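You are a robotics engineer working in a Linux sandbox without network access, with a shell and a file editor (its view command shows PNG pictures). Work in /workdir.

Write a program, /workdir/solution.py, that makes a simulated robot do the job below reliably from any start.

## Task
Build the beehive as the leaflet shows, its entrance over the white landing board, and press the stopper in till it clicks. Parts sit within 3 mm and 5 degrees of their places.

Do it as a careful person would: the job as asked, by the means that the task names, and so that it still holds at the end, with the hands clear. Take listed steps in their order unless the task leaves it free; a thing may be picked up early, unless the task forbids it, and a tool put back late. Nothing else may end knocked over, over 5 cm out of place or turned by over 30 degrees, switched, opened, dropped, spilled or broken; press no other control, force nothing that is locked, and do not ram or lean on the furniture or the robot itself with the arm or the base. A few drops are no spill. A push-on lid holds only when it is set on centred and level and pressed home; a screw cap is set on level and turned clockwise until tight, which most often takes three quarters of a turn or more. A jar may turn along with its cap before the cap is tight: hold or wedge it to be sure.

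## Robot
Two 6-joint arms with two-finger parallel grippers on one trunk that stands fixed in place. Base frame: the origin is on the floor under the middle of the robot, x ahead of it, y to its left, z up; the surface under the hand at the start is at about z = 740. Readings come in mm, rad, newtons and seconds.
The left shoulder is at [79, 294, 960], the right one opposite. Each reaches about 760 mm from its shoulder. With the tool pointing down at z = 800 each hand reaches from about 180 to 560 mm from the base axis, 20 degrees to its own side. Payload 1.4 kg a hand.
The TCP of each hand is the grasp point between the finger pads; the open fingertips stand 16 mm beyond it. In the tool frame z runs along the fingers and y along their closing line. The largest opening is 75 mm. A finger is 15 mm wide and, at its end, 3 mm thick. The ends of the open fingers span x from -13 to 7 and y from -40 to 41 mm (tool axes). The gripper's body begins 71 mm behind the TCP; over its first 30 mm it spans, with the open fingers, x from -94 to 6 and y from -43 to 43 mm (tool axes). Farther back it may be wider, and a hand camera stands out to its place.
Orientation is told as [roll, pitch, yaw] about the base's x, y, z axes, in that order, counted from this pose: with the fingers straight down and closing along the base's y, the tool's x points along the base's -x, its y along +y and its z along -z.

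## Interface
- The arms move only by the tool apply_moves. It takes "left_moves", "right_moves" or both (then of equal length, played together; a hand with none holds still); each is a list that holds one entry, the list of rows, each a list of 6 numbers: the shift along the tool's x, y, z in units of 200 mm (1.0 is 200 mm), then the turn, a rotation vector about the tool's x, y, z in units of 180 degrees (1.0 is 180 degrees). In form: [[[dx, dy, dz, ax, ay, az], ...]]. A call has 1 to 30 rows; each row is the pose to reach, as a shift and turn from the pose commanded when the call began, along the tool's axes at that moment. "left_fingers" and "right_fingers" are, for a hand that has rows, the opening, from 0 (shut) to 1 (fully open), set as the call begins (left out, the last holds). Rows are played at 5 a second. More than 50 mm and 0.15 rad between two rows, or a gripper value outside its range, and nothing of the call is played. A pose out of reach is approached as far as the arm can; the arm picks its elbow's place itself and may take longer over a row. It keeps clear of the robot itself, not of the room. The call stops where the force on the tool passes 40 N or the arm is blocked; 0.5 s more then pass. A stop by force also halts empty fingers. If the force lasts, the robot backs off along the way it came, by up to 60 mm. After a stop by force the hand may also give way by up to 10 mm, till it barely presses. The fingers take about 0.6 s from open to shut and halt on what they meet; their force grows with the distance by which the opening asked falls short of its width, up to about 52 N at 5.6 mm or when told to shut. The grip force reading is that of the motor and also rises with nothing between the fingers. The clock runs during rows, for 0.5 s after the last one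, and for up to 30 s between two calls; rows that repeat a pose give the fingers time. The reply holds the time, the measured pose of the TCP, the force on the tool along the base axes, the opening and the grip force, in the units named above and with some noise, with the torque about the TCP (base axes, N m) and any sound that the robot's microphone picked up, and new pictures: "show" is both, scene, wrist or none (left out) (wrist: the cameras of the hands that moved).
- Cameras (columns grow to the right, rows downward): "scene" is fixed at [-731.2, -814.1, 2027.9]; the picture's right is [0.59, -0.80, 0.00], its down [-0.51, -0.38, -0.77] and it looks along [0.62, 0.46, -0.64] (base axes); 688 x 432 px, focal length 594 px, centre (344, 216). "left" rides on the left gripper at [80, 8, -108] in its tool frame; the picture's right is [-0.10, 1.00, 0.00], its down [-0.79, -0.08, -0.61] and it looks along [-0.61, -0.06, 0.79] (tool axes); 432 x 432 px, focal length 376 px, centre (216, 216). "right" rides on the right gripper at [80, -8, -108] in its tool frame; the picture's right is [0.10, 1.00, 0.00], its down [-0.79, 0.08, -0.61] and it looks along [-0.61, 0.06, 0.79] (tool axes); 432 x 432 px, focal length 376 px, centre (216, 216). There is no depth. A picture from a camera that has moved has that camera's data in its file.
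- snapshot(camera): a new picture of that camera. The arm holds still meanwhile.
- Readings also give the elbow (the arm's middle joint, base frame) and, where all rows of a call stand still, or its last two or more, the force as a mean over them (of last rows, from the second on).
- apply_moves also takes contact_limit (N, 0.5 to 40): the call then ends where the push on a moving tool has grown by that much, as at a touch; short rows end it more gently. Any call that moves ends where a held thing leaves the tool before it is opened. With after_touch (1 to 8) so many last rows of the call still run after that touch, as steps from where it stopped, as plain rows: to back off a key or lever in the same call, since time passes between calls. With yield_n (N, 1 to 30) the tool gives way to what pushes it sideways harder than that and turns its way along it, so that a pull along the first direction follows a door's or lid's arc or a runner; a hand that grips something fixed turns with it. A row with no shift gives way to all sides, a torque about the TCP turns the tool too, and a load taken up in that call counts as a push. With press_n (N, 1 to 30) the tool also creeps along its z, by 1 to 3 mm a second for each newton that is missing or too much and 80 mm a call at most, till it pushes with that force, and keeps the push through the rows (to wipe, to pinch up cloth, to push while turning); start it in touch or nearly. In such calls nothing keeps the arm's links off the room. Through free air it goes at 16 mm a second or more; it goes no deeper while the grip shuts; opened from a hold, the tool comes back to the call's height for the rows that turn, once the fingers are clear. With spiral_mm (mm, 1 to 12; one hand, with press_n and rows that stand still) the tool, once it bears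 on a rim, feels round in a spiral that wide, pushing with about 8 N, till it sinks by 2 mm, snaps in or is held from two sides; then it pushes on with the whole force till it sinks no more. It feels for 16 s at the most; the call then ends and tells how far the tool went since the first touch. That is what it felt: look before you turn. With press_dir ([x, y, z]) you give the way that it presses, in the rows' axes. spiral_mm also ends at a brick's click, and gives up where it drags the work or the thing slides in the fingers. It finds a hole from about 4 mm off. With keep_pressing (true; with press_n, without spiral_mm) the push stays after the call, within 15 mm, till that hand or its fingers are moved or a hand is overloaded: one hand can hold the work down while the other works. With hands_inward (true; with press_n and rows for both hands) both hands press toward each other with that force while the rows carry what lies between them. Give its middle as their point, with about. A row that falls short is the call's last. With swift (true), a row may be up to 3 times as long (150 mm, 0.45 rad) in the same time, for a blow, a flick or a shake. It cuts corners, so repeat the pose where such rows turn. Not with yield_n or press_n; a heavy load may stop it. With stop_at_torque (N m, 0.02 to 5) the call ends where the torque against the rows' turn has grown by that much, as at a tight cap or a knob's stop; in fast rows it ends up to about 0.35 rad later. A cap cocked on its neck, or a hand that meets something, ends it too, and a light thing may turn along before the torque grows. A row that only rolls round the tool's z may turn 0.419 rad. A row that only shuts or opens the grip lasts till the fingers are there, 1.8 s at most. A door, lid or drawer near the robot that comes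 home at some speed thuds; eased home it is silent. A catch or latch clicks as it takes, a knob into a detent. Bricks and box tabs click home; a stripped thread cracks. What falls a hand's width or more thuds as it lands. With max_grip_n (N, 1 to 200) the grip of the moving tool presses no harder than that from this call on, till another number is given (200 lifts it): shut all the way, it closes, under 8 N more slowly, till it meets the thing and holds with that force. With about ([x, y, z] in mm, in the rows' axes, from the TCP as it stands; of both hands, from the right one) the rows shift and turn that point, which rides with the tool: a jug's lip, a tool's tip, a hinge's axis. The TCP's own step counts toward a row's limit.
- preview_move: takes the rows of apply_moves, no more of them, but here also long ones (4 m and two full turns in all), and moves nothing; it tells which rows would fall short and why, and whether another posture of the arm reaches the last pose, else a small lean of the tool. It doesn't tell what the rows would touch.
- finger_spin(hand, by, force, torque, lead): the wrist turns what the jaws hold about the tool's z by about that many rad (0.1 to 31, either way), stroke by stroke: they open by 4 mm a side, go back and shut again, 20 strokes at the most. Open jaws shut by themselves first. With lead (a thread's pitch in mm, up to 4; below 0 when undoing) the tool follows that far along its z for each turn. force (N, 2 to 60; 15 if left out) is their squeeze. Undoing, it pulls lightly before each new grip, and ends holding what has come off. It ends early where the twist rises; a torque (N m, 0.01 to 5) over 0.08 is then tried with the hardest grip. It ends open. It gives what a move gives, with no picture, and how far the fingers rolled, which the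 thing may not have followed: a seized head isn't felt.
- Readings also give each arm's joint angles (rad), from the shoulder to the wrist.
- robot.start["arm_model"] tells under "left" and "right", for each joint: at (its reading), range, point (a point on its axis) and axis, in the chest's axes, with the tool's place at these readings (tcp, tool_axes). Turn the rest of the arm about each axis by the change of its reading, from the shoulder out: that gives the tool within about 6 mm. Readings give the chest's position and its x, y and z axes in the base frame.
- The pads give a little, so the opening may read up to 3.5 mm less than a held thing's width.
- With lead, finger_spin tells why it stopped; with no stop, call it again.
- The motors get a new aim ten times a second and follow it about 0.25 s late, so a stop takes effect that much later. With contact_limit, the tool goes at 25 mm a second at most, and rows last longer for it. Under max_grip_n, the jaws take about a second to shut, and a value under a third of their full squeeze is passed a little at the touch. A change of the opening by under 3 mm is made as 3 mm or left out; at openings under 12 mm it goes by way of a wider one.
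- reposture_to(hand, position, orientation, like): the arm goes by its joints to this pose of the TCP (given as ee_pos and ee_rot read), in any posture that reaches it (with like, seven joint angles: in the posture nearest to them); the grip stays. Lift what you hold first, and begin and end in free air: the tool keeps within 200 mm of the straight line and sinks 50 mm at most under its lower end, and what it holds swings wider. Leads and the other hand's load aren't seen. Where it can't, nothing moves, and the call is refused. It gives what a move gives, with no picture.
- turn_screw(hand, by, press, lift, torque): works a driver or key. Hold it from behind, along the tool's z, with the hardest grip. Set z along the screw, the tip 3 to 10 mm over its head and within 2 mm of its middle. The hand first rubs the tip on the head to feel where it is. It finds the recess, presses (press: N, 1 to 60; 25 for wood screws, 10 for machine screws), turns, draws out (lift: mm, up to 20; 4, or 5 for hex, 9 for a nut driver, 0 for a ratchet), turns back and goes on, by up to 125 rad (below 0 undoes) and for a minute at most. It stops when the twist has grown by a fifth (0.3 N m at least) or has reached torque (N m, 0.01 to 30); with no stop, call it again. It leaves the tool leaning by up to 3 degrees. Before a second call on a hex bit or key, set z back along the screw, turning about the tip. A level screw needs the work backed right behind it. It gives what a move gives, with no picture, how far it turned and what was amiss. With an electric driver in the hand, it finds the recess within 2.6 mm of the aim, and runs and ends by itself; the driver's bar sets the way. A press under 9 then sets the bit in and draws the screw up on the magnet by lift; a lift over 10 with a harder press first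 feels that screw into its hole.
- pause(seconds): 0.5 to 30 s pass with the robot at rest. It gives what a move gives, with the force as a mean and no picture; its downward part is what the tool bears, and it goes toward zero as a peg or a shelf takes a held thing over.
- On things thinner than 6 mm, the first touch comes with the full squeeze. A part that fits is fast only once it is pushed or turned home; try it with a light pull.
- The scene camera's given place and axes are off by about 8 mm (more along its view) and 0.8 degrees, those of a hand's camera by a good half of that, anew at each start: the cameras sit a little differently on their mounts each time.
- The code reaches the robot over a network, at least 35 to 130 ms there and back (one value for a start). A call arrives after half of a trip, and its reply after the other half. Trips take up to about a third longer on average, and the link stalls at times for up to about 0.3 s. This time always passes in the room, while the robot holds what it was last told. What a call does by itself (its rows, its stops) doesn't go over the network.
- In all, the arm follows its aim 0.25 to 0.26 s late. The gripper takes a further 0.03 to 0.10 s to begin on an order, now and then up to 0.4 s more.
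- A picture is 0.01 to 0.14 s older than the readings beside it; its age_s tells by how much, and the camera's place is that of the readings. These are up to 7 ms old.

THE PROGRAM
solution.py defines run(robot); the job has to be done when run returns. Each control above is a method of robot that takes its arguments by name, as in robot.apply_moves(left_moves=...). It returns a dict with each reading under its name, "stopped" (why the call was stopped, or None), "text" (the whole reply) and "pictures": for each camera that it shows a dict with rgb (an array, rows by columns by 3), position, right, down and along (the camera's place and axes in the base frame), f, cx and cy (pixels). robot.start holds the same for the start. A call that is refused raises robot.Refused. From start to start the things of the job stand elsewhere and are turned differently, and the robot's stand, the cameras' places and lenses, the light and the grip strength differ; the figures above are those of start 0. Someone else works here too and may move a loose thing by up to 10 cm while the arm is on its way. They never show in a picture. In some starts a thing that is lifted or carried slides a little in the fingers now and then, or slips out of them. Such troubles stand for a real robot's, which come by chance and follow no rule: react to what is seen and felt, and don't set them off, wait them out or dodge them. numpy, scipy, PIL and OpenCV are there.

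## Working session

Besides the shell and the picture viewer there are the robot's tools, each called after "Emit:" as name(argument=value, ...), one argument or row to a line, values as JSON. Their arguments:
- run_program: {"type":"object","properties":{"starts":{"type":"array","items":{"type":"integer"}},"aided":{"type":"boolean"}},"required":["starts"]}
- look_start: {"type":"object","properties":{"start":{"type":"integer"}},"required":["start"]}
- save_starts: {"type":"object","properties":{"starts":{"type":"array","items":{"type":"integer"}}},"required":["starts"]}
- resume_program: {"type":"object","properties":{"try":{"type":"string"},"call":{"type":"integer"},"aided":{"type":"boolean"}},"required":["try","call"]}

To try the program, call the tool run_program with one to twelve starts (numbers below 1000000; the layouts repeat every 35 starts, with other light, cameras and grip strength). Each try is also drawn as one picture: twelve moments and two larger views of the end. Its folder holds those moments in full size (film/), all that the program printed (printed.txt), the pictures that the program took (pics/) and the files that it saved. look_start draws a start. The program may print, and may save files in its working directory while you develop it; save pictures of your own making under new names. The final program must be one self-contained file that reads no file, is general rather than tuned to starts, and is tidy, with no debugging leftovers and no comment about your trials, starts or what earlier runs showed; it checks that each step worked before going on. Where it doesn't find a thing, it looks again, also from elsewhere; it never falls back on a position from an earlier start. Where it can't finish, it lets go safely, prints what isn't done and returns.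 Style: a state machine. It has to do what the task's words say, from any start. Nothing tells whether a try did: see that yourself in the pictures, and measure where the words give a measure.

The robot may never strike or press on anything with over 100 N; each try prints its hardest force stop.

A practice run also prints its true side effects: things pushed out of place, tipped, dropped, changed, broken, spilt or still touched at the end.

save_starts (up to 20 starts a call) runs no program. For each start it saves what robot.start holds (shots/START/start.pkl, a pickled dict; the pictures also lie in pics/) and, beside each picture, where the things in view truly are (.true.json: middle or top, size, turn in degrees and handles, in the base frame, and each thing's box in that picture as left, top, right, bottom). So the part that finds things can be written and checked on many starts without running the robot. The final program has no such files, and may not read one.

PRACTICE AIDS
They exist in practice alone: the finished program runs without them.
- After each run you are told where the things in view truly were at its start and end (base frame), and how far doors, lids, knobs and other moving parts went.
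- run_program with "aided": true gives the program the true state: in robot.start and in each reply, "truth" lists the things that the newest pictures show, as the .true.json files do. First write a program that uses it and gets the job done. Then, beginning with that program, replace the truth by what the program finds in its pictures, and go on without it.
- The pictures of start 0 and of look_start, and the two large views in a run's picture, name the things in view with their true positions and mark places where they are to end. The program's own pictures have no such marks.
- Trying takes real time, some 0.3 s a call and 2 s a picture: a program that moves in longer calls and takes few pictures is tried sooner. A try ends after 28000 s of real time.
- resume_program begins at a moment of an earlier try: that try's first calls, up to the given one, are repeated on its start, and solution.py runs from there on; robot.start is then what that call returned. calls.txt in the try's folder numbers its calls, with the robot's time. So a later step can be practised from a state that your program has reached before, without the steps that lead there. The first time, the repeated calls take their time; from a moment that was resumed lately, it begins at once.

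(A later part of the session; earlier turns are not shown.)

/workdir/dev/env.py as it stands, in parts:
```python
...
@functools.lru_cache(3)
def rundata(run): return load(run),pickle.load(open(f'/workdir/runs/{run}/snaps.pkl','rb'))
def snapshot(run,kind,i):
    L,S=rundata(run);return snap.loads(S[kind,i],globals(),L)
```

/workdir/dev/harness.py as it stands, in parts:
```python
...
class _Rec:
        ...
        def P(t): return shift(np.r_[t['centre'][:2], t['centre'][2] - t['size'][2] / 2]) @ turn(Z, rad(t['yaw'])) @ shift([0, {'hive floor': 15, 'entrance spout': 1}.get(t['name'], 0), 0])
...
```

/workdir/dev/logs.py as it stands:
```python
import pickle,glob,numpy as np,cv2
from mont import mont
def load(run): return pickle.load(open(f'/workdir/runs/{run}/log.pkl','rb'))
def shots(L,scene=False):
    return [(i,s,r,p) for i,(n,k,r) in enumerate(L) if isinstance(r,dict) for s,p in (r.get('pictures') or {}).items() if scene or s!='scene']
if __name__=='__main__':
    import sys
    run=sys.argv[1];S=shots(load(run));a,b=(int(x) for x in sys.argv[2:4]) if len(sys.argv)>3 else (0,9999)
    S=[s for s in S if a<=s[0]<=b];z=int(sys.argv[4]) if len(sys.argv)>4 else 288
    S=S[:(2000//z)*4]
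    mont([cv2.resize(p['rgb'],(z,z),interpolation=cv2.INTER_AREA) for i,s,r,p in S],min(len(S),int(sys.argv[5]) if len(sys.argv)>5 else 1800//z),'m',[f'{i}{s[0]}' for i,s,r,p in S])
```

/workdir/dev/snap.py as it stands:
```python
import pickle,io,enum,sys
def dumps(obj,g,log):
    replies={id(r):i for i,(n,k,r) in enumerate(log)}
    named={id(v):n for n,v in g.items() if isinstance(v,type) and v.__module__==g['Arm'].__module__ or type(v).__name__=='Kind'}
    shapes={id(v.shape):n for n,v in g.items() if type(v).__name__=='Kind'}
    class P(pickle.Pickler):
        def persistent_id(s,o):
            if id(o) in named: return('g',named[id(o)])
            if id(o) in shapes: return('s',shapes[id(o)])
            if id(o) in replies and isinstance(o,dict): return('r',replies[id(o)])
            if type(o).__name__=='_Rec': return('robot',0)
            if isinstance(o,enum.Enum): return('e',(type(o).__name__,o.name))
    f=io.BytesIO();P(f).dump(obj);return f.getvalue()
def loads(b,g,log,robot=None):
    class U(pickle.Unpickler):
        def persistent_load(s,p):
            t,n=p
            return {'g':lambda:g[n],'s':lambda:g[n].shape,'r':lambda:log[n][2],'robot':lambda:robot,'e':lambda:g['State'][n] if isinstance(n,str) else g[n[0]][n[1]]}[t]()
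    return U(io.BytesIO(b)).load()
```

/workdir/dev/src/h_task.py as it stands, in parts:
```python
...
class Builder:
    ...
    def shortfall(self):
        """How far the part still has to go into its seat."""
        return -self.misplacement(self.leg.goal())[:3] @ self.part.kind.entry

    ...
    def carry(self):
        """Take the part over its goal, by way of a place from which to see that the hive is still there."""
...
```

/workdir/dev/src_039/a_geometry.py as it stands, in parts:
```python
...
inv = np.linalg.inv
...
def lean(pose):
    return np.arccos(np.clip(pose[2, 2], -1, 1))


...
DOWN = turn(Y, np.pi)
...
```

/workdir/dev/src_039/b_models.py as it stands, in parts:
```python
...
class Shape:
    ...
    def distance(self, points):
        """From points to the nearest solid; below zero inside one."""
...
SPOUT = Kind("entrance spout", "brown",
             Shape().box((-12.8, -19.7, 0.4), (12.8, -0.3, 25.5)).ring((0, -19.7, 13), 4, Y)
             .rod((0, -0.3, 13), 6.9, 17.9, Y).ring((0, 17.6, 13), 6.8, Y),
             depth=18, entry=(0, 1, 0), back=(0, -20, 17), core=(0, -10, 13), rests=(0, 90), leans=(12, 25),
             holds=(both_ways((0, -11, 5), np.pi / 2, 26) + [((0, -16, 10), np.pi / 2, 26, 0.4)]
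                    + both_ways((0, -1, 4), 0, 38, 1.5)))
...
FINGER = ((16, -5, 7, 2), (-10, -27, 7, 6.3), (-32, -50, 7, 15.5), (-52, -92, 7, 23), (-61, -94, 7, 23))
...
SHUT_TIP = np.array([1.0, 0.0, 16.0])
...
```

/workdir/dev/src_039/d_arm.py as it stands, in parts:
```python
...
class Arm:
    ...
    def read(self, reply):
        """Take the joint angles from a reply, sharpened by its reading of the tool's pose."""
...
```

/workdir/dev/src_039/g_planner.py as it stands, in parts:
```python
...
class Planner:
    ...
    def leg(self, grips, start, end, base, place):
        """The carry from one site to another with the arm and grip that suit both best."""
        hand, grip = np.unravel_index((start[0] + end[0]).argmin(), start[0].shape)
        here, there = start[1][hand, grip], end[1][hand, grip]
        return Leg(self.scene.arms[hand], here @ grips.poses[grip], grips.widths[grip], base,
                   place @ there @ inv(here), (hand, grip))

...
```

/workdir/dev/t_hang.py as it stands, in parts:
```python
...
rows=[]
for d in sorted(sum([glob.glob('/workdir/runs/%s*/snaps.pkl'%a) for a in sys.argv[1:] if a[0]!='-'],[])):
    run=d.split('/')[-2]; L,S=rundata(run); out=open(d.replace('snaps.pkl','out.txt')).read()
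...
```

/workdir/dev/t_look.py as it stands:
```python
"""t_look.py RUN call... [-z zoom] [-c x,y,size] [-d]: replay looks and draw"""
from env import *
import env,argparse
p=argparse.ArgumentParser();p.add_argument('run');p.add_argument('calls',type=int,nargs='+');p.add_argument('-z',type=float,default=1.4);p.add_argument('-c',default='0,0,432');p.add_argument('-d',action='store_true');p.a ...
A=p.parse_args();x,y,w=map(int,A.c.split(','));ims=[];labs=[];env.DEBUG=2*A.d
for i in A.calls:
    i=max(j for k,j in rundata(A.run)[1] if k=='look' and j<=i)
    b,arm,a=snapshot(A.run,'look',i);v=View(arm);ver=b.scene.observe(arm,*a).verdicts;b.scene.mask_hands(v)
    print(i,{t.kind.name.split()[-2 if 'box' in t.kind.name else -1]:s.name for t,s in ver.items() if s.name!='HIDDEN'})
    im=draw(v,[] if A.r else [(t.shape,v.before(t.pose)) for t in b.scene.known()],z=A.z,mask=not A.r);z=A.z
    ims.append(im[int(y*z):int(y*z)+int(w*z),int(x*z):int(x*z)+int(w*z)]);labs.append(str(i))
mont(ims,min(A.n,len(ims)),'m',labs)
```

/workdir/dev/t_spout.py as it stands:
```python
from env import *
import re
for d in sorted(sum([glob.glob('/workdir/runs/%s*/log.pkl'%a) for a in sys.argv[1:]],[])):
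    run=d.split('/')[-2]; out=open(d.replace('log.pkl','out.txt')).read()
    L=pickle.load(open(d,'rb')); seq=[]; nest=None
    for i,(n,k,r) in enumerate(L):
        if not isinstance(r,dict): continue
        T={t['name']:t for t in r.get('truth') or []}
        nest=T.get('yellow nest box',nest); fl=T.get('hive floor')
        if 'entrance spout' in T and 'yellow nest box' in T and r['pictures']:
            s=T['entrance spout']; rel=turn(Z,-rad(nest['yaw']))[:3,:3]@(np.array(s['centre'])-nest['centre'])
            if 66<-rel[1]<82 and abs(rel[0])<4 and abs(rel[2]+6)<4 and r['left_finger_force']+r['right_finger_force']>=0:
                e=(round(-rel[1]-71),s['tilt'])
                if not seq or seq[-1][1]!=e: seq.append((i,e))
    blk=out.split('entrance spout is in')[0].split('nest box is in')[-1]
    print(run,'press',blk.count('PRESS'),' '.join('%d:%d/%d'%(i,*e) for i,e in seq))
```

Emit:
run_program(
  starts=[7,16,60,2,28,31,4,13],
  aided=true,
)

```text
start 7: the program ran to its end; ended at 219 s after 94 calls; force stops 0; side effects: none; picture: runs/040_start7/film.png
truly, at the start (base frame, mm): hive floor middle [359.0, 60.0, 759.0], turned -80.0 degrees; yellow nest box middle [231.0, 260.0, 770.0], turned -86.0 degrees; entrance spout middle [307.0, -179.0, 753.0], turned -6.0 degrees; brood divider middle [225.0, -306.0, 752.0], turned 164.0 degrees; green brood box middle [442.0, 288.0, 770.0], turned -104.0 degrees; blue honey box middle [443.0, 513.0, 763.0], turned 7.0 degrees; feeder cup middle [326.0, -99.0, 753.0], turned 82.0 degrees; feeder cup middle [521.0, -402.0, 753.0], turned -29.0 degrees; red hive roof middle [474.0, -135.0, 758.0], turned -92.0 degrees; vent stopper middle [321.0, -401.0, 753.0], turned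 93.0 degrees; stopper holder middle [370.0, -345.0, 748.0], turned -90.0 degrees; leaflet middle [682.0, 139.0, 873.0], turned -85.0 degrees
truly, at the end (base frame, mm): hive floor middle [360.0, 60.0, 759.0], turned -80.0 degrees; yellow nest box middle [375.0, 63.0, 798.0], turned -80.0 degrees; entrance spout middle [302.0, 50.0, 791.0], turned -80.0 degrees; brood divider middle [225.0, -306.0, 752.0], turned 164.0 degrees; green brood box middle [442.0, 288.0, 770.0], turned -104.0 degrees; blue honey box middle [443.0, 513.0, 763.0], turned 7.0 degrees; feeder cup middle [326.0, -99.0, 753.0], turned 82.0 degrees; feeder cup middle [521.0, -402.0, 753.0], turned -29.0 degrees; red hive roof middle [474.0, -135.0, 758.0], turned -92.0 degrees; vent stopper middle [321.0, -401.0, 753.0], turned 93.0 degrees; leaflet middle [682.0, 139.0, 873.0], turned -85.0 degrees; stopper holder middle [370.0, -345.0, 748.0], turned -90.0 degrees
<run_path>.SystemExit_
real 406 cpu 26 sim 219.4 calls 95 pics 55

start 16: the program ran to its end; ended at 214 s after 89 calls; force stops 0; side effects: none; picture: runs/040_start16/film.png
truly, at the start (base frame, mm): hive floor middle [340.0, 120.0, 759.0], turned -90.0 degrees; yellow nest box middle [242.0, 315.0, 770.0], turned -73.0 degrees; entrance spout middle [293.0, -2.0, 753.0], turned -168.0 degrees; brood divider middle [243.0, -217.0, 752.0], turned -23.0 degrees; green brood box middle [487.0, 345.0, 770.0], turned 15.0 degrees; blue honey box middle [390.0, 578.0, 763.0], turned -24.0 degrees; feeder cup middle [203.0, -88.0, 753.0], turned 12.0 degrees; feeder cup middle [487.0, -237.0, 753.0], turned -138.0 degrees; red hive roof middle [491.0, -73.0, 758.0], turned -94.0 degrees; vent stopper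 middle [662.0, -171.0, 753.0], turned -3.0 degrees; stopper holder middle [370.0, -295.0, 748.0], turned -90.0 degrees; leaflet middle [698.0, 108.0, 873.0], turned -88.0 degrees
truly, at the end (base frame, mm): hive floor middle [340.0, 120.0, 759.0], turned -90.0 degrees; yellow nest box middle [355.0, 120.0, 798.0], turned -90.0 degrees; entrance spout middle [284.0, 120.0, 791.0], turned -90.0 degrees; brood divider middle [243.0, -217.0, 752.0], turned -23.0 degrees; green brood box middle [487.0, 345.0, 770.0], turned 15.0 degrees; blue honey box middle [390.0, 578.0, 763.0], turned -24.0 degrees; feeder cup middle [203.0, -88.0, 753.0], turned 12.0 degrees; feeder cup middle [487.0, -237.0, 753.0], turned -138.0 degrees; red hive roof middle [491.0, -73.0, 758.0], turned -94.0 degrees; vent stopper middle [662.0, -171.0, 753.0], turned -3.0 degrees; stopper holder middle [370.0, -295.0, 748.0], turned -90.0 degrees; leaflet middle [698.0, 108.0, 873.0], turned -88.0 degrees
<run_path>.SystemExit_
real 364 cpu 35 sim 213.9 calls 90 pics 47

start 60: the program ran to its end; ended at 167 s after 69 calls; force stops 0; side effects: none; picture: runs/040_start60/film.png
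truly, at the start (base frame, mm): hive floor middle [377.0, 63.0, 759.0], turned -90.0 degrees; yellow nest box middle [297.0, 280.0, 770.0], turned -77.0 degrees; entrance spout middle [684.0, -237.0, 753.0], turned 152.0 degrees; brood divider middle [314.0, -266.0, 752.0], turned 73.0 degrees; green brood box middle [474.0, 336.0, 770.0], turned -93.0 degrees; blue honey box middle [468.0, 558.0, 763.0], turned 39.0 degrees; feeder cup middle [546.0, -15.0, 753.0], turned -121.0 degrees; feeder cup middle [578.0, -326.0, 753.0], turned 20.0 degrees; red hive roof middle [495.0, -189.0, 758.0], turned -93.0 degrees; vent stopper middle [484.0, -368.0, 753.0], turned -158.0 degrees; stopper holder middle [420.0, -345.0, 748.0], turned -90.0 degrees; leaflet middle [718.0, 97.0, 873.0], turned -88.0 degrees
truly, at the end (base frame, mm): hive floor middle [377.0, 63.0, 759.0], turned -90.0 degrees; yellow nest box middle [393.0, 63.0, 798.0], turned -90.0 degrees; entrance spout middle [320.0, 62.0, 791.0], turned -90.0 degrees; brood divider middle [314.0, -266.0, 752.0], turned 73.0 degrees; green brood box middle [474.0, 336.0, 770.0], turned -93.0 degrees; blue honey box middle [468.0, 558.0, 763.0], turned 39.0 degrees; feeder cup middle [546.0, -15.0, 753.0], turned -121.0 degrees; feeder cup middle [578.0, -326.0, 753.0], turned 20.0 degrees; red hive roof middle [495.0, -189.0, 758.0], turned -93.0 degrees; leaflet middle [718.0, 97.0, 873.0], turned -88.0 degrees; stopper holder middle [420.0, -345.0, 748.0], turned -90.0 degrees
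<run_path>.SystemExit_
real 306 cpu 24 sim 166.6 calls 70 pics 42

start 2: the program ran to its end; ended at 175 s after 75 calls; force stops 0; side effects: none; picture: runs/040_start2/film.png
truly, at the start (base frame, mm): hive floor middle [339.0, 110.0, 759.0], turned -17.0 degrees; yellow nest box middle [300.0, 320.0, 770.0], turned -93.0 degrees; entrance spout middle [360.0, -183.0, 753.0], turned -169.0 degrees; brood divider middle [716.0, -188.0, 752.0], turned 3.0 degrees; green brood box middle [524.0, 357.0, 770.0], turned 99.0 degrees; blue honey box middle [586.0, 593.0, 763.0], turned 29.0 degrees; feeder cup middle [358.0, -314.0, 753.0], turned -19.0 degrees; feeder cup middle [490.0, -180.0, 753.0], turned 9.0 degrees; red hive roof middle [559.0, -8.0, 758.0], turned -77.0 degrees; vent stopper middle [337.0, -85.0, 753.0], turned 0.0 degrees; stopper holder middle [470.0, -295.0, 748.0], turned -90.0 degrees
truly, at the end (base frame, mm): hive floor middle [340.0, 111.0, 759.0], turned -17.0 degrees; yellow nest box middle [344.0, 125.0, 798.0], turned -18.0 degrees; entrance spout middle [323.0, 57.0, 791.0], turned -18.0 degrees; brood divider middle [716.0, -188.0, 752.0], turned 3.0 degrees; green brood box middle [524.0, 357.0, 770.0], turned 99.0 degrees; blue honey box middle [586.0, 593.0, 763.0], turned 29.0 degrees; red hive roof middle [559.0, -8.0, 758.0], turned -77.0 degrees; vent stopper middle [337.0, -85.0, 753.0], turned 0.0 degrees
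<run_path>.SystemExit_
real 311 cpu 22 sim 174.5 calls 76 pics 42

start 28: the program ran to its end; ended at 222 s after 89 calls; force stops 0; side effects: none; picture: runs/040_start28/film.png
truly, at the start (base frame, mm): hive floor middle [276.0, 97.0, 759.0], turned -180.0 degrees; yellow nest box middle [339.0, 334.0, 770.0], turned 73.0 degrees; entrance spout middle [233.0, -233.0, 753.0], turned -69.0 degrees; brood divider middle [294.0, -103.0, 752.0], turned 112.0 degrees; green brood box middle [519.0, 321.0, 770.0], turned -87.0 degrees; blue honey box middle [371.0, 542.0, 763.0], turned 12.0 degrees; feeder cup middle [630.0, -304.0, 753.0], turned 174.0 degrees; red hive roof middle [510.0, -83.0, 758.0], turned -90.0 degrees; vent stopper middle [456.0, 66.0, 753.0], turned 178.0 degrees; stopper holder middle [420.0, -295.0, 748.0], turned -90.0 degrees; leaflet middle [725.0, 96.0, 873.0], turned -95.0 degrees
truly, at the end (base frame, mm): hive floor middle [276.0, 97.0, 759.0], turned -180.0 degrees; yellow nest box middle [276.0, 82.0, 798.0], turned -180.0 degrees; entrance spout middle [276.0, 154.0, 791.0], turned -180.0 degrees; brood divider middle [294.0, -103.0, 752.0], turned 112.0 degrees; green brood box middle [519.0, 321.0, 770.0], turned -87.0 degrees; blue honey box middle [371.0, 542.0, 763.0], turned 12.0 degrees; feeder cup middle [630.0, -304.0, 753.0], turned 174.0 degrees; feeder cup middle [463.0, -371.0, 753.0], turned 79.0 degrees; red hive roof middle [510.0, -83.0, 758.0], turned -90.0 degrees; vent stopper middle [456.0, 66.0, 753.0], turned 178.0 degrees; stopper holder middle [420.0, -295.0, 748.0], turned -90.0 degrees; leaflet middle [725.0, 96.0, 873.0], turned -95.0 degrees
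<run_path>.SystemExit_
real 382 cpu 32 sim 222.4 calls 90 pics 50

start 31: the program ran to its end; ended at 165 s after 70 calls; force stops 0; side effects: none; picture: runs/040_start31/film.png
truly, at the start (base frame, mm): hive floor middle [453.0, 71.0, 759.0], turned -96.0 degrees; yellow nest box middle [360.0, 308.0, 770.0], turned -98.0 degrees; entrance spout middle [379.0, -388.0, 753.0], turned 100.0 degrees; brood divider middle [353.0, -242.0, 752.0], turned -27.0 degrees; green brood box middle [569.0, 297.0, 770.0], turned -89.0 degrees; blue honey box middle [499.0, 523.0, 763.0], turned 119.0 degrees; feeder cup middle [487.0, -445.0, 753.0], turned -129.0 degrees; feeder cup middle [541.0, -304.0, 753.0], turned 25.0 degrees; red hive roof middle [533.0, -137.0, 758.0], turned -101.0 degrees; vent stopper middle [580.0, -403.0, 753.0], turned 28.0 degrees; stopper holder middle [470.0, -345.0, 748.0], turned -90.0 degrees
truly, at the end (base frame, mm): hive floor middle [454.0, 71.0, 759.0], turned -96.0 degrees; yellow nest box middle [469.0, 69.0, 798.0], turned -96.0 degrees; entrance spout middle [398.0, 77.0, 791.0], turned -96.0 degrees; brood divider middle [353.0, -242.0, 752.0], turned -27.0 degrees; green brood box middle [569.0, 297.0, 770.0], turned -89.0 degrees; blue honey box middle [499.0, 523.0, 763.0], turned 119.0 degrees; feeder cup middle [487.0, -445.0, 753.0], turned -129.0 degrees; feeder cup middle [541.0, -304.0, 753.0], turned 25.0 degrees; red hive roof middle [533.0, -137.0, 758.0], turned -101.0 degrees; vent stopper middle [580.0, -403.0, 753.0], turned 28.0 degrees; stopper holder middle [470.0, -345.0, 748.0], turned -90.0 degrees; leaflet middle [773.0, 10.0, 873.0], turned -93.0 degrees
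<run_path>.SystemExit_
real 305 cpu 23 sim 164.6 calls 71 pics 39

start 4: the program ran to its end; ended at 295 s after 126 calls; force stops 0; side effects: none; picture: runs/040_start4/film.png
truly, at the start (base frame, mm): hive floor middle [336.0, 106.0, 759.0], turned -89.0 degrees; yellow nest box middle [250.0, 312.0, 770.0], turned 8.0 degrees; entrance spout middle [304.0, -436.0, 753.0], turned 103.0 degrees; brood divider middle [253.0, -133.0, 752.0], turned -160.0 degrees; green brood box middle [454.0, 319.0, 770.0], turned 153.0 degrees; blue honey box middle [343.0, 541.0, 763.0], turned 93.0 degrees; feeder cup middle [453.0, -316.0, 753.0], turned 115.0 degrees; feeder cup middle [559.0, -358.0, 753.0], turned -151.0 degrees; red hive roof middle [452.0, -76.0, 758.0], turned -91.0 degrees; vent stopper middle [410.0, -217.0, 753.0], turned -38.0 degrees; stopper holder middle [370.0, -295.0, 748.0], turned -90.0 degrees; leaflet middle [683.0, 148.0, 873.0], turned -96.0 degrees
truly, at the end (base frame, mm): hive floor middle [336.0, 106.0, 759.0], turned -89.0 degrees; yellow nest box middle [352.0, 107.0, 798.0], turned -89.0 degrees; entrance spout middle [280.0, 105.0, 791.0], turned -90.0 degrees; brood divider middle [253.0, -133.0, 752.0], turned -160.0 degrees; green brood box middle [454.0, 319.0, 770.0], turned 153.0 degrees; blue honey box middle [343.0, 541.0, 763.0], turned 93.0 degrees; feeder cup middle [453.0, -316.0, 753.0], turned 115.0 degrees; feeder cup middle [559.0, -358.0, 753.0], turned -151.0 degrees; red hive roof middle [452.0, -76.0, 758.0], turned -91.0 degrees; vent stopper middle [410.0, -217.0, 753.0], turned -38.0 degrees; leaflet middle [683.0, 148.0, 873.0], turned -96.0 degrees; stopper holder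 middle [370.0, -295.0, 748.0], turned -90.0 degrees
<run_path>.SystemExit_
real 525 cpu 30 sim 295.4 calls 127 pics 65

start 13: the program ran to its end; ended at 140 s after 60 calls; force stops 0; side effects: none; picture: runs/040_start13/film.png
truly, at the start (base frame, mm): hive floor middle [395.0, 70.0, 759.0], turned 2.0 degrees; yellow nest box middle [335.0, 292.0, 770.0], turned -88.0 degrees; entrance spout middle [507.0, -376.0, 753.0], turned -29.0 degrees; brood divider middle [317.0, -260.0, 752.0], turned -177.0 degrees; green brood box middle [523.0, 275.0, 770.0], turned -1.0 degrees; blue honey box middle [505.0, 491.0, 763.0], turned 134.0 degrees; feeder cup middle [545.0, -314.0, 753.0], turned -158.0 degrees; feeder cup middle [514.0, -464.0, 753.0], turned -145.0 degrees; red hive roof middle [488.0, -160.0, 758.0], turned -102.0 degrees; vent stopper middle [600.0, -297.0, 753.0], turned -40.0 degrees; stopper holder middle [420.0, -345.0, 748.0], turned -90.0 degrees
truly, at the end (base frame, mm): hive floor middle [395.0, 70.0, 759.0], turned 2.0 degrees; yellow nest box middle [395.0, 85.0, 798.0], turned 1.0 degrees; entrance spout middle [397.0, 14.0, 791.0], turned 1.0 degrees; brood divider middle [317.0, -260.0, 752.0], turned -177.0 degrees; green brood box middle [523.0, 275.0, 770.0], turned -1.0 degrees; blue honey box middle [505.0, 491.0, 763.0], turned 134.0 degrees; feeder cup middle [545.0, -314.0, 753.0], turned -158.0 degrees; feeder cup middle [514.0, -464.0, 753.0], turned -145.0 degrees; red hive roof middle [488.0, -160.0, 758.0], turned -102.0 degrees; vent stopper middle [600.0, -297.0, 753.0], turned -40.0 degrees; leaflet middle [733.0, 0.0, 873.0], turned -86.0 degrees; stopper holder middle [420.0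, -345.0, 748.0], turned -90.0 degrees
<run_path>.SystemExit_
real 281 cpu 18 sim 139.9 calls 61 pics 37
```

```bash
cd /workdir/dev; python3 t_spout.py 040; for s in 7 16 60 2 28 31 4 13; do echo == $s; sed -n '/INJECT half/,$p' ../runs/040_start$s/out.txt | grep -v "^  File\|^    \|Traceback\|System\|^real\|^RELEASE\|^CHECK\|pusher\|^INSERT\|is in its" | cut -c1-130; done
```

```text
040_start13 press 0 55:0/1 60:0/3
040_start16 press 1 66:7/6 77:0/14 86:1/4 89:0/6
040_start2 press 1 50:7/6 63:0/4 72:-1/1 75:0/3
040_start28 press 1 70:6/5 79:0/3 86:-1/0 89:1/3
040_start31 press 0 67:0/1 70:0/3
040_start4 press 1 103:6/5 114:1/4 123:0/1 126:1/3
040_start60 press 0 64:1/1 66:1/2 69:2/4
040_start7 press 0 56:4/5 63:3/1 65:4/2 68:4/5 75:2/2 76:2/1 80:2/4 89:3/1 90:2/1 94:3/4
== 7
INJECT half [ 2.2 -4.2 -0.4  0.1  0.1 -0.3] | true [-0.  -4.1 -0.7] yaw 0 tilt 1
  check ['S'] [ 0.3 -4.  -1.9  4.6  0.9  0.2] | true [ 0.9 -4.3 -1.7] yaw 0 tilt 5
SQUARE #56 t=140 
  mouth [ 0.3 -4.1 -1.8  4.5 -0.  -0.1] | true [-0.  -4.1 -1.7] yaw -2 tilt 5
  home [-0.3 -3.4 -0.1  0.8 -0.5  0.7] | true [-0.8 -3.   0.3] yaw -1 tilt 1
  home [-0.2 -3.4 -0.3 -0.3  0.1  0.4] | true [ 0.2 -3.1  0.3] yaw -2 tilt 1
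  home [-0.4 -3.5 -0.7 -0.6  0.   0.3] | true [-0.  -4.1  0.3] yaw -2 tilt 2
  check ['S'] [ 0.  -3.5 -1.8  4.4 -1.4  0. ] | true [-0.  -4.1 -1.7] yaw -1 tilt 5
SQUARE #68 t=165 
  mouth [ 0.8 -3.8 -1.7  4.8 -0.5 -0.1] | true [-0.  -4.1 -1.7] yaw 0 tilt 5
  home [ 0.3 -2.8 -0.2 -2.4 -1.1  0.1] | true [-0.7 -2.   0.3] yaw 0 tilt 2
  home [-0.1 -3.3 -0.3 -1.5 -0.4 -0. ] | true [-0.7 -2.  -0.7] yaw 0 tilt 1
  home [ 0.8 -3.5 -0.5 -1.8 -0.4 -0.1] | true [ 0.3 -2.2 -0.7] yaw 0 tilt 1
  check ['S'] [-0.2 -2.  -1.7  4.   0.3  0.7] | true [ 0.3 -2.2 -1.7] yaw 0 tilt 4
SQUARE #80 t=190 
  mouth [ 0.1 -2.1 -1.7  3.9  0.  -0.1] | true [ 0.3 -2.2 -1.7] yaw -1 tilt 3
  home [-0.4 -3.6 -0.8 -2.2 -0.4  0.1] | true [-0.9 -3.   0.3] yaw 0 tilt 1
  home [-0.  -3.5 -0.8 -1.6 -0.1 -0.2] | true [ 0.3 -2.2 -0.7] yaw 0 tilt 1
  home [ 0.4 -3.7 -0.7 -1.5 -0.2  0.1] | true [ 0.3 -2.2 -0.7] yaw 0 tilt 1
  check ['S'] [ 0.2 -2.3 -1.6  4.3 -1.1  0.4] | true [ 0.1 -3.1 -1.7] yaw 0 tilt 4
== 16
INJECT half [-1.1 -6.7 -0.3 -0.   0.1 -0. ] | true [-0.  -6.  -0.7] yaw 0 tilt 1
  check ['S'] [-0.1 -6.1 -2.2  5.5 -0.5 -0.3] | true [-0.  -7.  -1.7] yaw 0 tilt 6
PRESS #66 t=164 
  press 4.5 [  0.3 -11.8  -7.8   1.4  -0.6   0.2] [-0.4, 9.7, 3.4]
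  check ['S'] [  2.7  -0.3  -1.2   3.6 -12.2   0.5] | true [-0.   0.  -1.7] yaw 0 tilt 14
SQUARE #77 t=189 
  mouth [ 0.3 -0.4 -1.8  3.5 -1.5 -0.1] | true [-1.   0.  -1.7] yaw 0 tilt 3
  home [-0.9 -0.4  0.2 -1.   0.7 -0.6] | true [-1.  -1.   0.3] yaw 0 tilt 4
  check ['S'] [-0.7 -0.1 -1.6  3.4  3.  -0.7] | true [-0.   0.  -1.7] yaw 0 tilt 6
== 60
== 2
INJECT half [ 0.7 -7.1  0.5  0.3 -0.  -0.3] | true [-0.3 -6.5 -0.7] yaw -1 tilt 1
  check ['S'] [-0.2 -6.6 -2.3  5.6 -1.2 -0.1] | true [ 0.  -6.8 -1.7] yaw 0 tilt 6
PRESS #50 t=120 
  press 4.5 [ 9.4  7.3 -1.4 -0.7  1.5 -0.1] [-2.3, -3.8, 0.6]
  check ['S'] [ 0.9  0.3 -1.5  3.5 -3.5 -0.7] | true [-0.2 -0.2 -1.7] yaw 0 tilt 4
SQUARE #63 t=148 
  mouth [ 1.1  0.2 -1.3  3.2 -0.4 -0.3] | true [-0.2 -0.2 -0.7] yaw -1 tilt 3
  home [ 0.4 -0.6  0.  -1.9  0.1  0.1] | true [-0.5  0.8  0.3] yaw -1 tilt 1
  check ['S'] [ 0.1  0.1 -1.5  3.3 -0.8  1.1] | true [ 1.  -0.2 -1.7] yaw 0 tilt 3
== 28
INJECT half [ 0.4 -5.9 -0.3  0.3 -0.1  0.1] | true [ 0.  -5.  -0.7] yaw 0 tilt 1
  check ['S'] [-0.4 -4.8 -2.   4.8  1.6 -0.3] | true [ 0.  -6.  -1.7] yaw -1 tilt 5
PRESS #70 t=181 
  press 4.5 [ 6.9 -6.  -2.8  1.3  1.3  0. ] [-0.7, 4.4, 2.3]
  check ['S'] [-0.1 -0.  -1.6  3.7 -0.4  1. ] | true [ 0.   0.  -1.7] yaw 0 tilt 3
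SQUARE #79 t=201 
  mouth [-0.1  0.4 -1.4  3.2  0.2  0. ] | true [ 0.   0.  -0.7] yaw 0 tilt 3
  home [ 0.  -0.4 -0.1 -0.8  0.1  0.3] | true [0.  1.  0.3] yaw 0 tilt 0
  check ['S'] [-0.4 -0.  -1.5  3.3  1.1  0.1] | true [ 0.  -1.  -1.7] yaw 0 tilt 3
== 31
== 4
INJECT half [ 1.3 -6.5  0.1 -0.1 -0.1 -0. ] | true [-0.3 -5.  -0.7] yaw -1 tilt 1
  check ['S'] [-0.4 -4.9 -2.   4.8  2.9  0.8] | true [-0.3 -6.  -1.7] yaw 0 tilt 5
PRESS #103 t=246 
  press 4.5 [ 1.6 -9.5 -5.   1.3 -0.3  0.1] [-5.9, -3.1, 0.1]
  check ['S'] [-0.2 -0.3 -1.6  3.6  2.3  0.5] | true [ 0.7 -1.  -1.7] yaw 0 tilt 4
SQUARE #114 t=270 
  mouth [-0.2  0.3 -1.4  3.3  0.3  0.1] | true [-0.2 -0.  -0.7] yaw -1 tilt 2
  home [-0.2 -0.1 -0.5 -2.  -0.5  0.3] | true [-0.2 -0.  -0.7] yaw -1 tilt 1
  check ['S'] [-0.  -0.3 -1.6  3.6 -0.2 -0.1] | true [ 0.8 -1.  -1.7] yaw -1 tilt 3
== 13
```

```bash
cd /workdir/dev; for r in 040_start7 040_start60 040_start16 040_start2 040_start28 040_start31 040_start4 040_start13 039_start11 039_start19; do echo "== $r: $(sed -n '/nest box is in/,$p' ../runs/$r/out.txt | grep -E "to seat|allows" | tr '\n' ' ' | cut -c1-200)"; done; sed -n '/nest box is in/,$p' ../runs/040_start60/out.txt | tail -16 | cut -c1-130; python3 t_look.py 040_start7 63 65 75 89 -z 2 -c 70,0,300 -n 4
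```

```text
== 040_start7:   plan cost 15.2 right tilt 18 hold 2 to seat   allows margin 0.89 room 0.7   allows margin 0.89 room 0.5 
== 040_start60:   plan cost 5.1 right tilt 22 hold 2 to seat   allows margin 0.89 room -2.9   allows margin 0.89 room -3.3 
== 040_start16:   plan cost 15.1 left tilt 18 hold 2 to seat   allows margin 0.64 room -1.8   allows margin 0.63 room -2.0 
== 040_start2:   plan cost 5.6 right tilt 22 hold 2 to seat   allows margin 1.09 room 0.6   allows margin 1.09 room 0.5 
== 040_start28:   plan cost 5.0 left tilt 28 hold 2 to seat   allows margin 0.50 room 4.0   allows margin 0.50 room 3.2 
== 040_start31:   plan cost 4.8 left tilt 28 hold 2 to seat   allows margin 0.86 room 2.5   allows margin 0.86 room 2.7 
== 040_start4:   plan cost 5.1 right tilt 22 hold 2 to seat   allows margin 0.78 room -2.9   allows margin 0.78 room -3.1   allows margin 0.77 room -5.8   plan cost 6.7 right tilt 22 hold 2 to seat   allows margin 0
== 040_start13:   plan cost 5.0 right tilt 22 hold 2 to seat   allows margin 0.87 room -1.6   allows margin 0.86 room -1.6 
== 039_start11:   plan cost 15.1 left tilt 18 hold 2 to seat   allows margin 0.64 room -0.7   allows margin 0.64 room 1.0   allows margin 0.65 room 1.8 
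== 039_start19:   plan cost 5.1 left tilt 0 hold 1 to seat   allows margin 0.40 room 0.0   allows margin 0.23 room 0.6 
  home [-0.  -2.6 -0.1 -1.2  0.2  0.2] | true [ 1.  -1.  -0.7] yaw 0 tilt 2
RELEASE #66 t=161 
CHECK #69 t=167 
  check ['S'] [-0.8 -1.  -1.6  3.7  2.9  0.5] | true [ 1.  -2.  -1.7] yaw 0 tilt 4
167 s: the entrance spout is in its place.
Traceback (most recent call last):
  File "solution.py", line 2303, in run
    else: Builder(REC).run()
          ~~~~~~~~~~~~~~~~^^
  File "solution.py", line 1771, in run
    state = getattr(self, state.value)()
  File "solution.py", line 2358, in _check2
    if 'short' in want and self.part.kind is SPOUT and self.part.seated: raise SystemExit_()
                                                                         ^^^^^^^^^^^^^^^^^^^
<run_path>.SystemExit_
real 306 cpu 24 sim 166.6 calls 70 pics 42
63 {'spout': 'SEEN', 'nest': 'SEEN', 'floor': 'SEEN'}
65 {'spout': 'SEEN', 'nest': 'SEEN', 'floor': 'SEEN'}
75 {'spout': 'SEEN', 'nest': 'SEEN', 'floor': 'SEEN'}
89 {'spout': 'SEEN', 'nest': 'SEEN', 'floor': 'SEEN'}
```

View /workdir/pics/m.png

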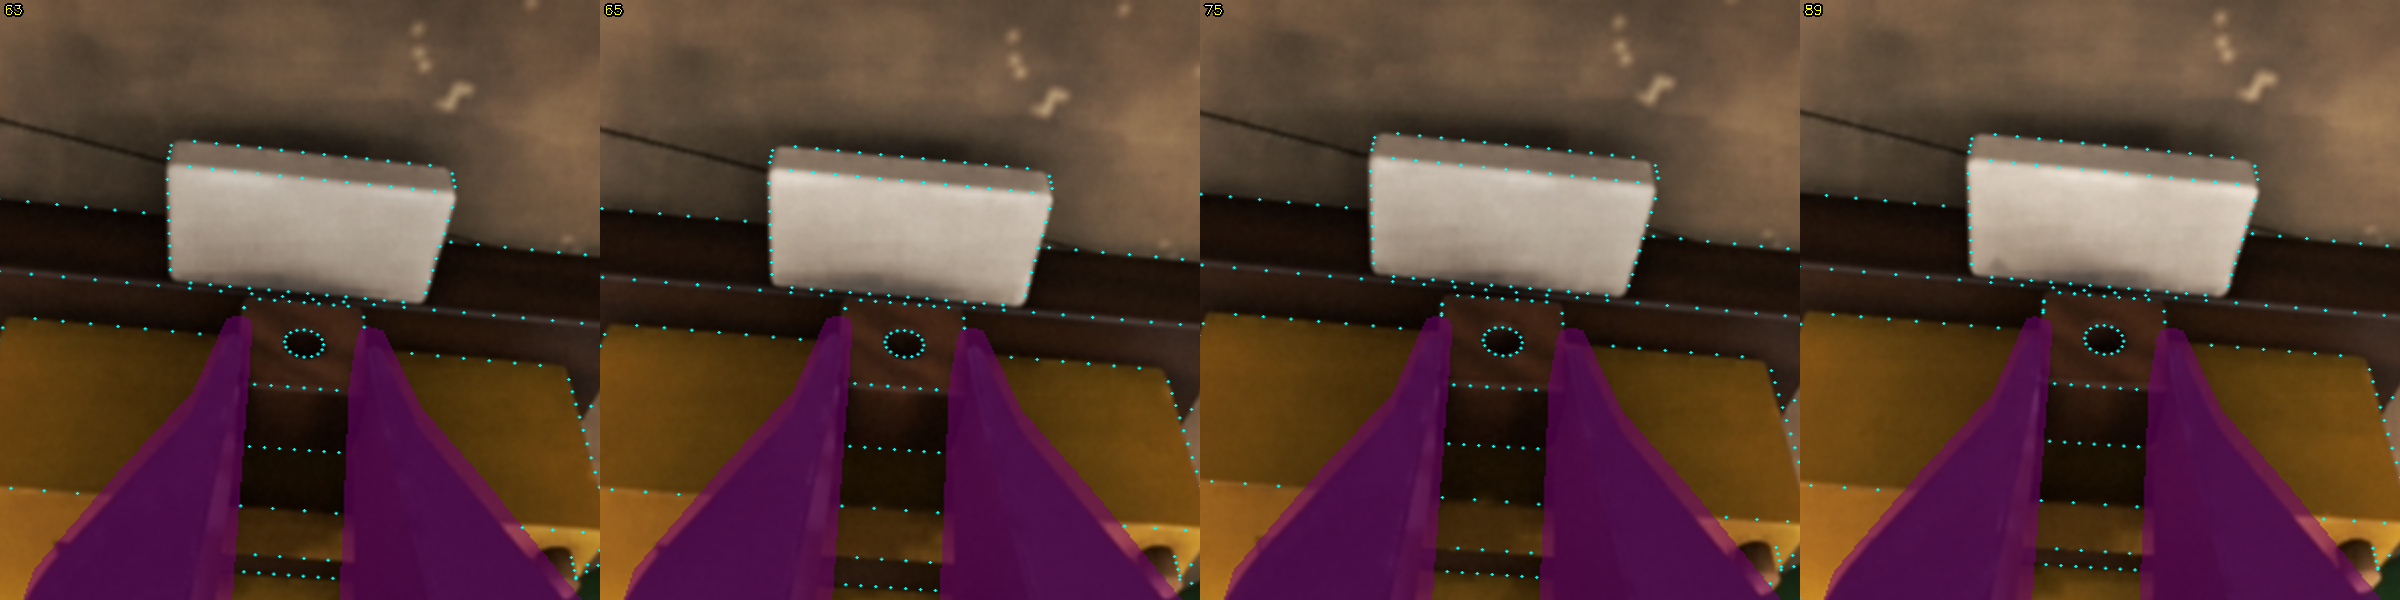

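```bash
cd /workdir/dev; cat > t_gap.py <<'E'
from env import *
import env,re
def dense(opening):
    cuts=np.array(FINGER[::-1],float);P=[]
    for z in np.arange(16,-61,-1.):
        f,b,t=(np.interp(z,cuts[:,0],cuts[:,k]) for k in (1,2,3))
        P+=[(x,s*(opening/2+y),z) for x in (f,b) for y in (0,t) for s in (-1,1)]
    return np.array(P)
for d in sorted(sum([glob.glob('/workdir/runs/%s*/snaps.pkl'%a) for a in sys.argv[1:]],[])):
    run=d.split('/')[-2]; L,S=rundata(run); out=open(d.replace('snaps.pkl','out.txt')).read()
    o=[]
    for m in re.finditer(r'home \[(.*?)\] \| true \[(.*?)\].*\nRELEASE #(\d+)',out):
        i=int(m[3])
        if ('state',i) not in S: continue
        b,st=snapshot(run,'state',i)
        if b.part.kind is not SPOUT: continue
        arm=b.leg.arm;nest=b.scene.things[1];P=dense(arm.opening);D=nest.shape.distance(carry(inv(nest.pose)@arm.pose,P))
        rel=inv(b.part.pose)@arm.pose; tip=carry(rel,SHUT_TIP[None])[0]
        o.append('out %.1f true %.1f gap %.1f at z %d tip %s tilt %.0f'%(b.shortfall(),-float(m[2].split()[1]),D.min(),P[D.argmin(),2],tip[1:].round(0),np.degrees(lean(rel@DOWN))))
    for x in o: print(run,x)
E
python3 t_gap.py 040 039 038 037 2>&1 | cut -c1-120
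```

```text
037_start58 out 1.4 true 0.2 gap 1.3 at z -4 tip [-15.  11.] tilt 20
037_start59 out 0.9 true -0.0 gap 4.0 at z -17 tip [-9.  5.] tilt 0
037_start60 out 0.9 true -1.0 gap 1.5 at z -3 tip [-13.  12.] tilt 24
037_start62 out 1.4 true 0.2 gap 4.6 at z -4 tip [-14.  10.] tilt 29
037_start63 out -0.2 true -0.0 gap 0.6 at z -1 tip [-11.  14.] tilt 28
037_start64 out -2.1 true -0.7 gap 1.6 at z -2 tip [-14.  14.] tilt 29
037_start65 out -0.3 true -1.1 gap 1.3 at z -3 tip [-12.  12.] tilt 29
037_start66 out -0.0 true -0.5 gap 2.4 at z -4 tip [-13.  10.] tilt 29
038_start19 out 0.4 true -0.3 gap 2.7 at z 16 tip [-8.  4.] tilt 0
038_start19 out 0.3 true -1.4 gap 3.0 at z 16 tip [-9.  4.] tilt 0
038_start59 out 1.0 true -1.0 gap 4.1 at z -18 tip [-9.  5.] tilt 0
038_start59 out 1.0 true 0.0 gap 4.0 at z 16 tip [-9.  7.] tilt 8
038_start59 out 1.0 true -0.0 gap 3.5 at z 16 tip [-8.  7.] tilt 9
038_start59 out 0.7 true -0.0 gap 0.4 at z 16 tip [-6. 10.] tilt 10
038_start60 out 1.9 true -0.0 gap 2.9 at z -3 tip [-14.  13.] tilt 24
038_start7 out 1.0 true -0.2 gap 0.9 at z -3 tip [-14.  13.] tilt 21
038_start7 out 1.2 true 0.2 gap 0.8 at z -5 tip [-15.  11.] tilt 20
039_start11 out 1.6 true 0.3 gap 0.8 at z -5 tip [-16.  11.] tilt 18
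039_start16 out 2.7 true 2.0 gap -0.2 at z -5 tip [-13.  11.] tilt 20
039_start19 out -2.2 true -0.3 gap 1.2 at z -16 tip [-11.   7.] tilt 4
039_start2 out 7.8 true 6.5 gap 0.1 at z -2 tip [-8. 14.] tilt 18
039_start31 out 0.9 true 0.3 gap 2.4 at z -1 tip [-13.  15.] tilt 26
039_start60 out 8.2 true 8.0 gap 2.0 at z -3 tip [-10.  15.] tilt 18
040_start13 out 1.5 true 0.0 gap -0.4 at z -5 tip [-12.   9.] tilt 23
040_start16 out 0.4 true 1.0 gap 0.2 at z -4 tip [-17.  13.] tilt 15
040_start2 out 0.6 true -0.8 gap 1.3 at z -2 tip [-15.  14.] tilt 21
040_start28 out 0.4 true -1.0 gap 2.5 at z -2 tip [-14.  14.] tilt 25
040_start31 out 0.7 true 0.3 gap 4.1 at z -4 tip [-14.  10.] tilt 29
040_start4 out 0.1 true 0.0 gap 1.6 at z -1 tip [-16.  15.] tilt 21
040_start60 out 2.6 true 1.0 gap 1.4 at z -4 tip [-12.  11.] tilt 24
040_start7 out 3.5 true 4.1 gap 1.3 at z -5 tip [-17.  14.] tilt 12
040_start7 out 3.5 true 2.2 gap 1.1 at z -5 tip [-15.  13.] tilt 16
040_start7 out 3.7 true 2.2 gap 1.1 at z -4 tip [-15.  13.] tilt 17
```

```bash
cd /workdir/dev; cat t_plan.py; cat t_shut.py | head -40
```

```text
from env import *
import env,time,io,contextlib
env.DEBUG=1
class R: pass
L=load('011_start1');r=R();r.start=L[0][2]
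for s in map(int,sys.argv[1:]):
    sc=Scene(r);pl=Planner(sc);truth={}
    for f in glob.glob(f'/workdir/shots/{s}/pics/*.true.json'):
        j=json.load(open(f));j=j if isinstance(j,list) else j['things']
        for t in j:
            l=truth.setdefault(t['name'],[])
            if not any(norm(np.subtract(t['centre'],u['centre']))<3 for u in l): l.append(t)
    for th in sc.things:
        l=truth.get({'honey jar':'sealed honey jar'}.get(th.kind.name,th.kind.name))
        if not l: continue
        t=l.pop();th.known=True
        if th is sc.leaflet: th.local=shift(np.r_[t['centre'][:2],740])@turn(Z,rad(t['yaw']))@shift([0,-88,0])@turn(X,-LEAFLET_LEAN)
        else: th.local=shift(np.r_[t['centre'][:2],740])@turn(Z,rad(t['yaw']))@shift([0,{'hive floor':15}.get(t['name'],0),0])
    seated=[sc.floor];out=[];t0=time.process_time()
    for kind,base,place in ASSEMBLY:
        base=next(t for t in seated if t.kind is base);ps=[t for t in sc.things if t.kind is kind and t.known and t not in seated]
        if not ps: continue
        p=ps[0];txt=kind.name.split()[-1 if 'box' not in kind.name else 0][:3]+':'
        for leg_i in range(4):
            f=io.StringIO()
            with contextlib.redirect_stdout(f): leg=pl.first_leg(p,base,shift(place),[])
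            if leg is None:
                t1=time.process_time();leg=pl.awkward_leg(p,[]);txt+='AWK'
                if leg is None: txt+='FAIL';break
                j=leg.arm.solve(p.pose@leg.grip);print('   joints',j,'margin %.2f'%leg.arm.margin(j),'%.1fs'%(time.process_time()-t1))
                leg.arm.load=p;w=p.local;p.parent=leg.arm;p.local=inv(inv(leg.swing)@leg.grip);leg.arm.pose=w@leg.grip
                l2=pl.parking(leg,[]);leg.arm.load=None;p.parent=None;p.local=l2.place;txt+='>%d,%d '%tuple(p.local[:2,3]);continue
            cost=float(f.getvalue().split()[2]);ch=leg.choice
            txt+='%s%s%.0f'%(leg.arm.side[0].upper(),'*'*int(leg.width>30),np.degrees(TILTS[ch[1]%len(TILTS)]))+('(%.0f)'%cost if leg_i==0 and cost-3*(2-bool(leg.base))>3 else '');p.local=leg.goal()
            if leg.base: break
        p.local=base.pose@shift(place);seated.append(p);out.append(txt)
    print(s,' '.join(out),'%.0fs'%(time.process_time()-t0))
from env import *
import env
H={DIVIDER: 82, BROOD: 82, HONEY: 132, CUP: 168, ROOF: 168, STOPPER: 200}
done=set()
for d in sorted(sum([glob.glob('/workdir/runs/%s*/snaps.pkl'%a) for a in sys.argv[1:]],[]))[::-1]:
    run=d.split('/')[-2]; lay=int(run.split('start')[1])%35
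    if lay in done: continue
    L,S=rundata(run); ks=sorted(i for k,i in S if k=='state' and i>5)
    if not ks or ks[0]>25: continue
    try: b,st=snapshot(run,'state',ks[0])
    except Exception as e: continue
    done.add(lay); P=b.planner; base=P.obstacles; row=[]
    for t in b.scene.things:
        if t.kind in H and t.known and norm((t.pose-b.scene.floor.pose)[:2,3])<300:
            g,sp=grips_at(t.kind.holds),t.spins()
            P.obstacles=base; now=P.site(t,t.pose,sp,g,OPEN_GAP)[0].min()
            tower=[(Shape().box((-72,-72,0),(72,72,H[t.kind])),b.scene.floor.pose)]
            P.obstacles=lambda but=None: base(but)+tower; later=P.site(t,t.pose,sp,g,OPEN_GAP)[0].min()
            if later>now+0.3 or now>5: row.append('%s %.1f->%.1f'%(t.kind.name.split()[-2 if 'box' in t.kind.name else -1],now,later))
    print(lay,run,row)
```

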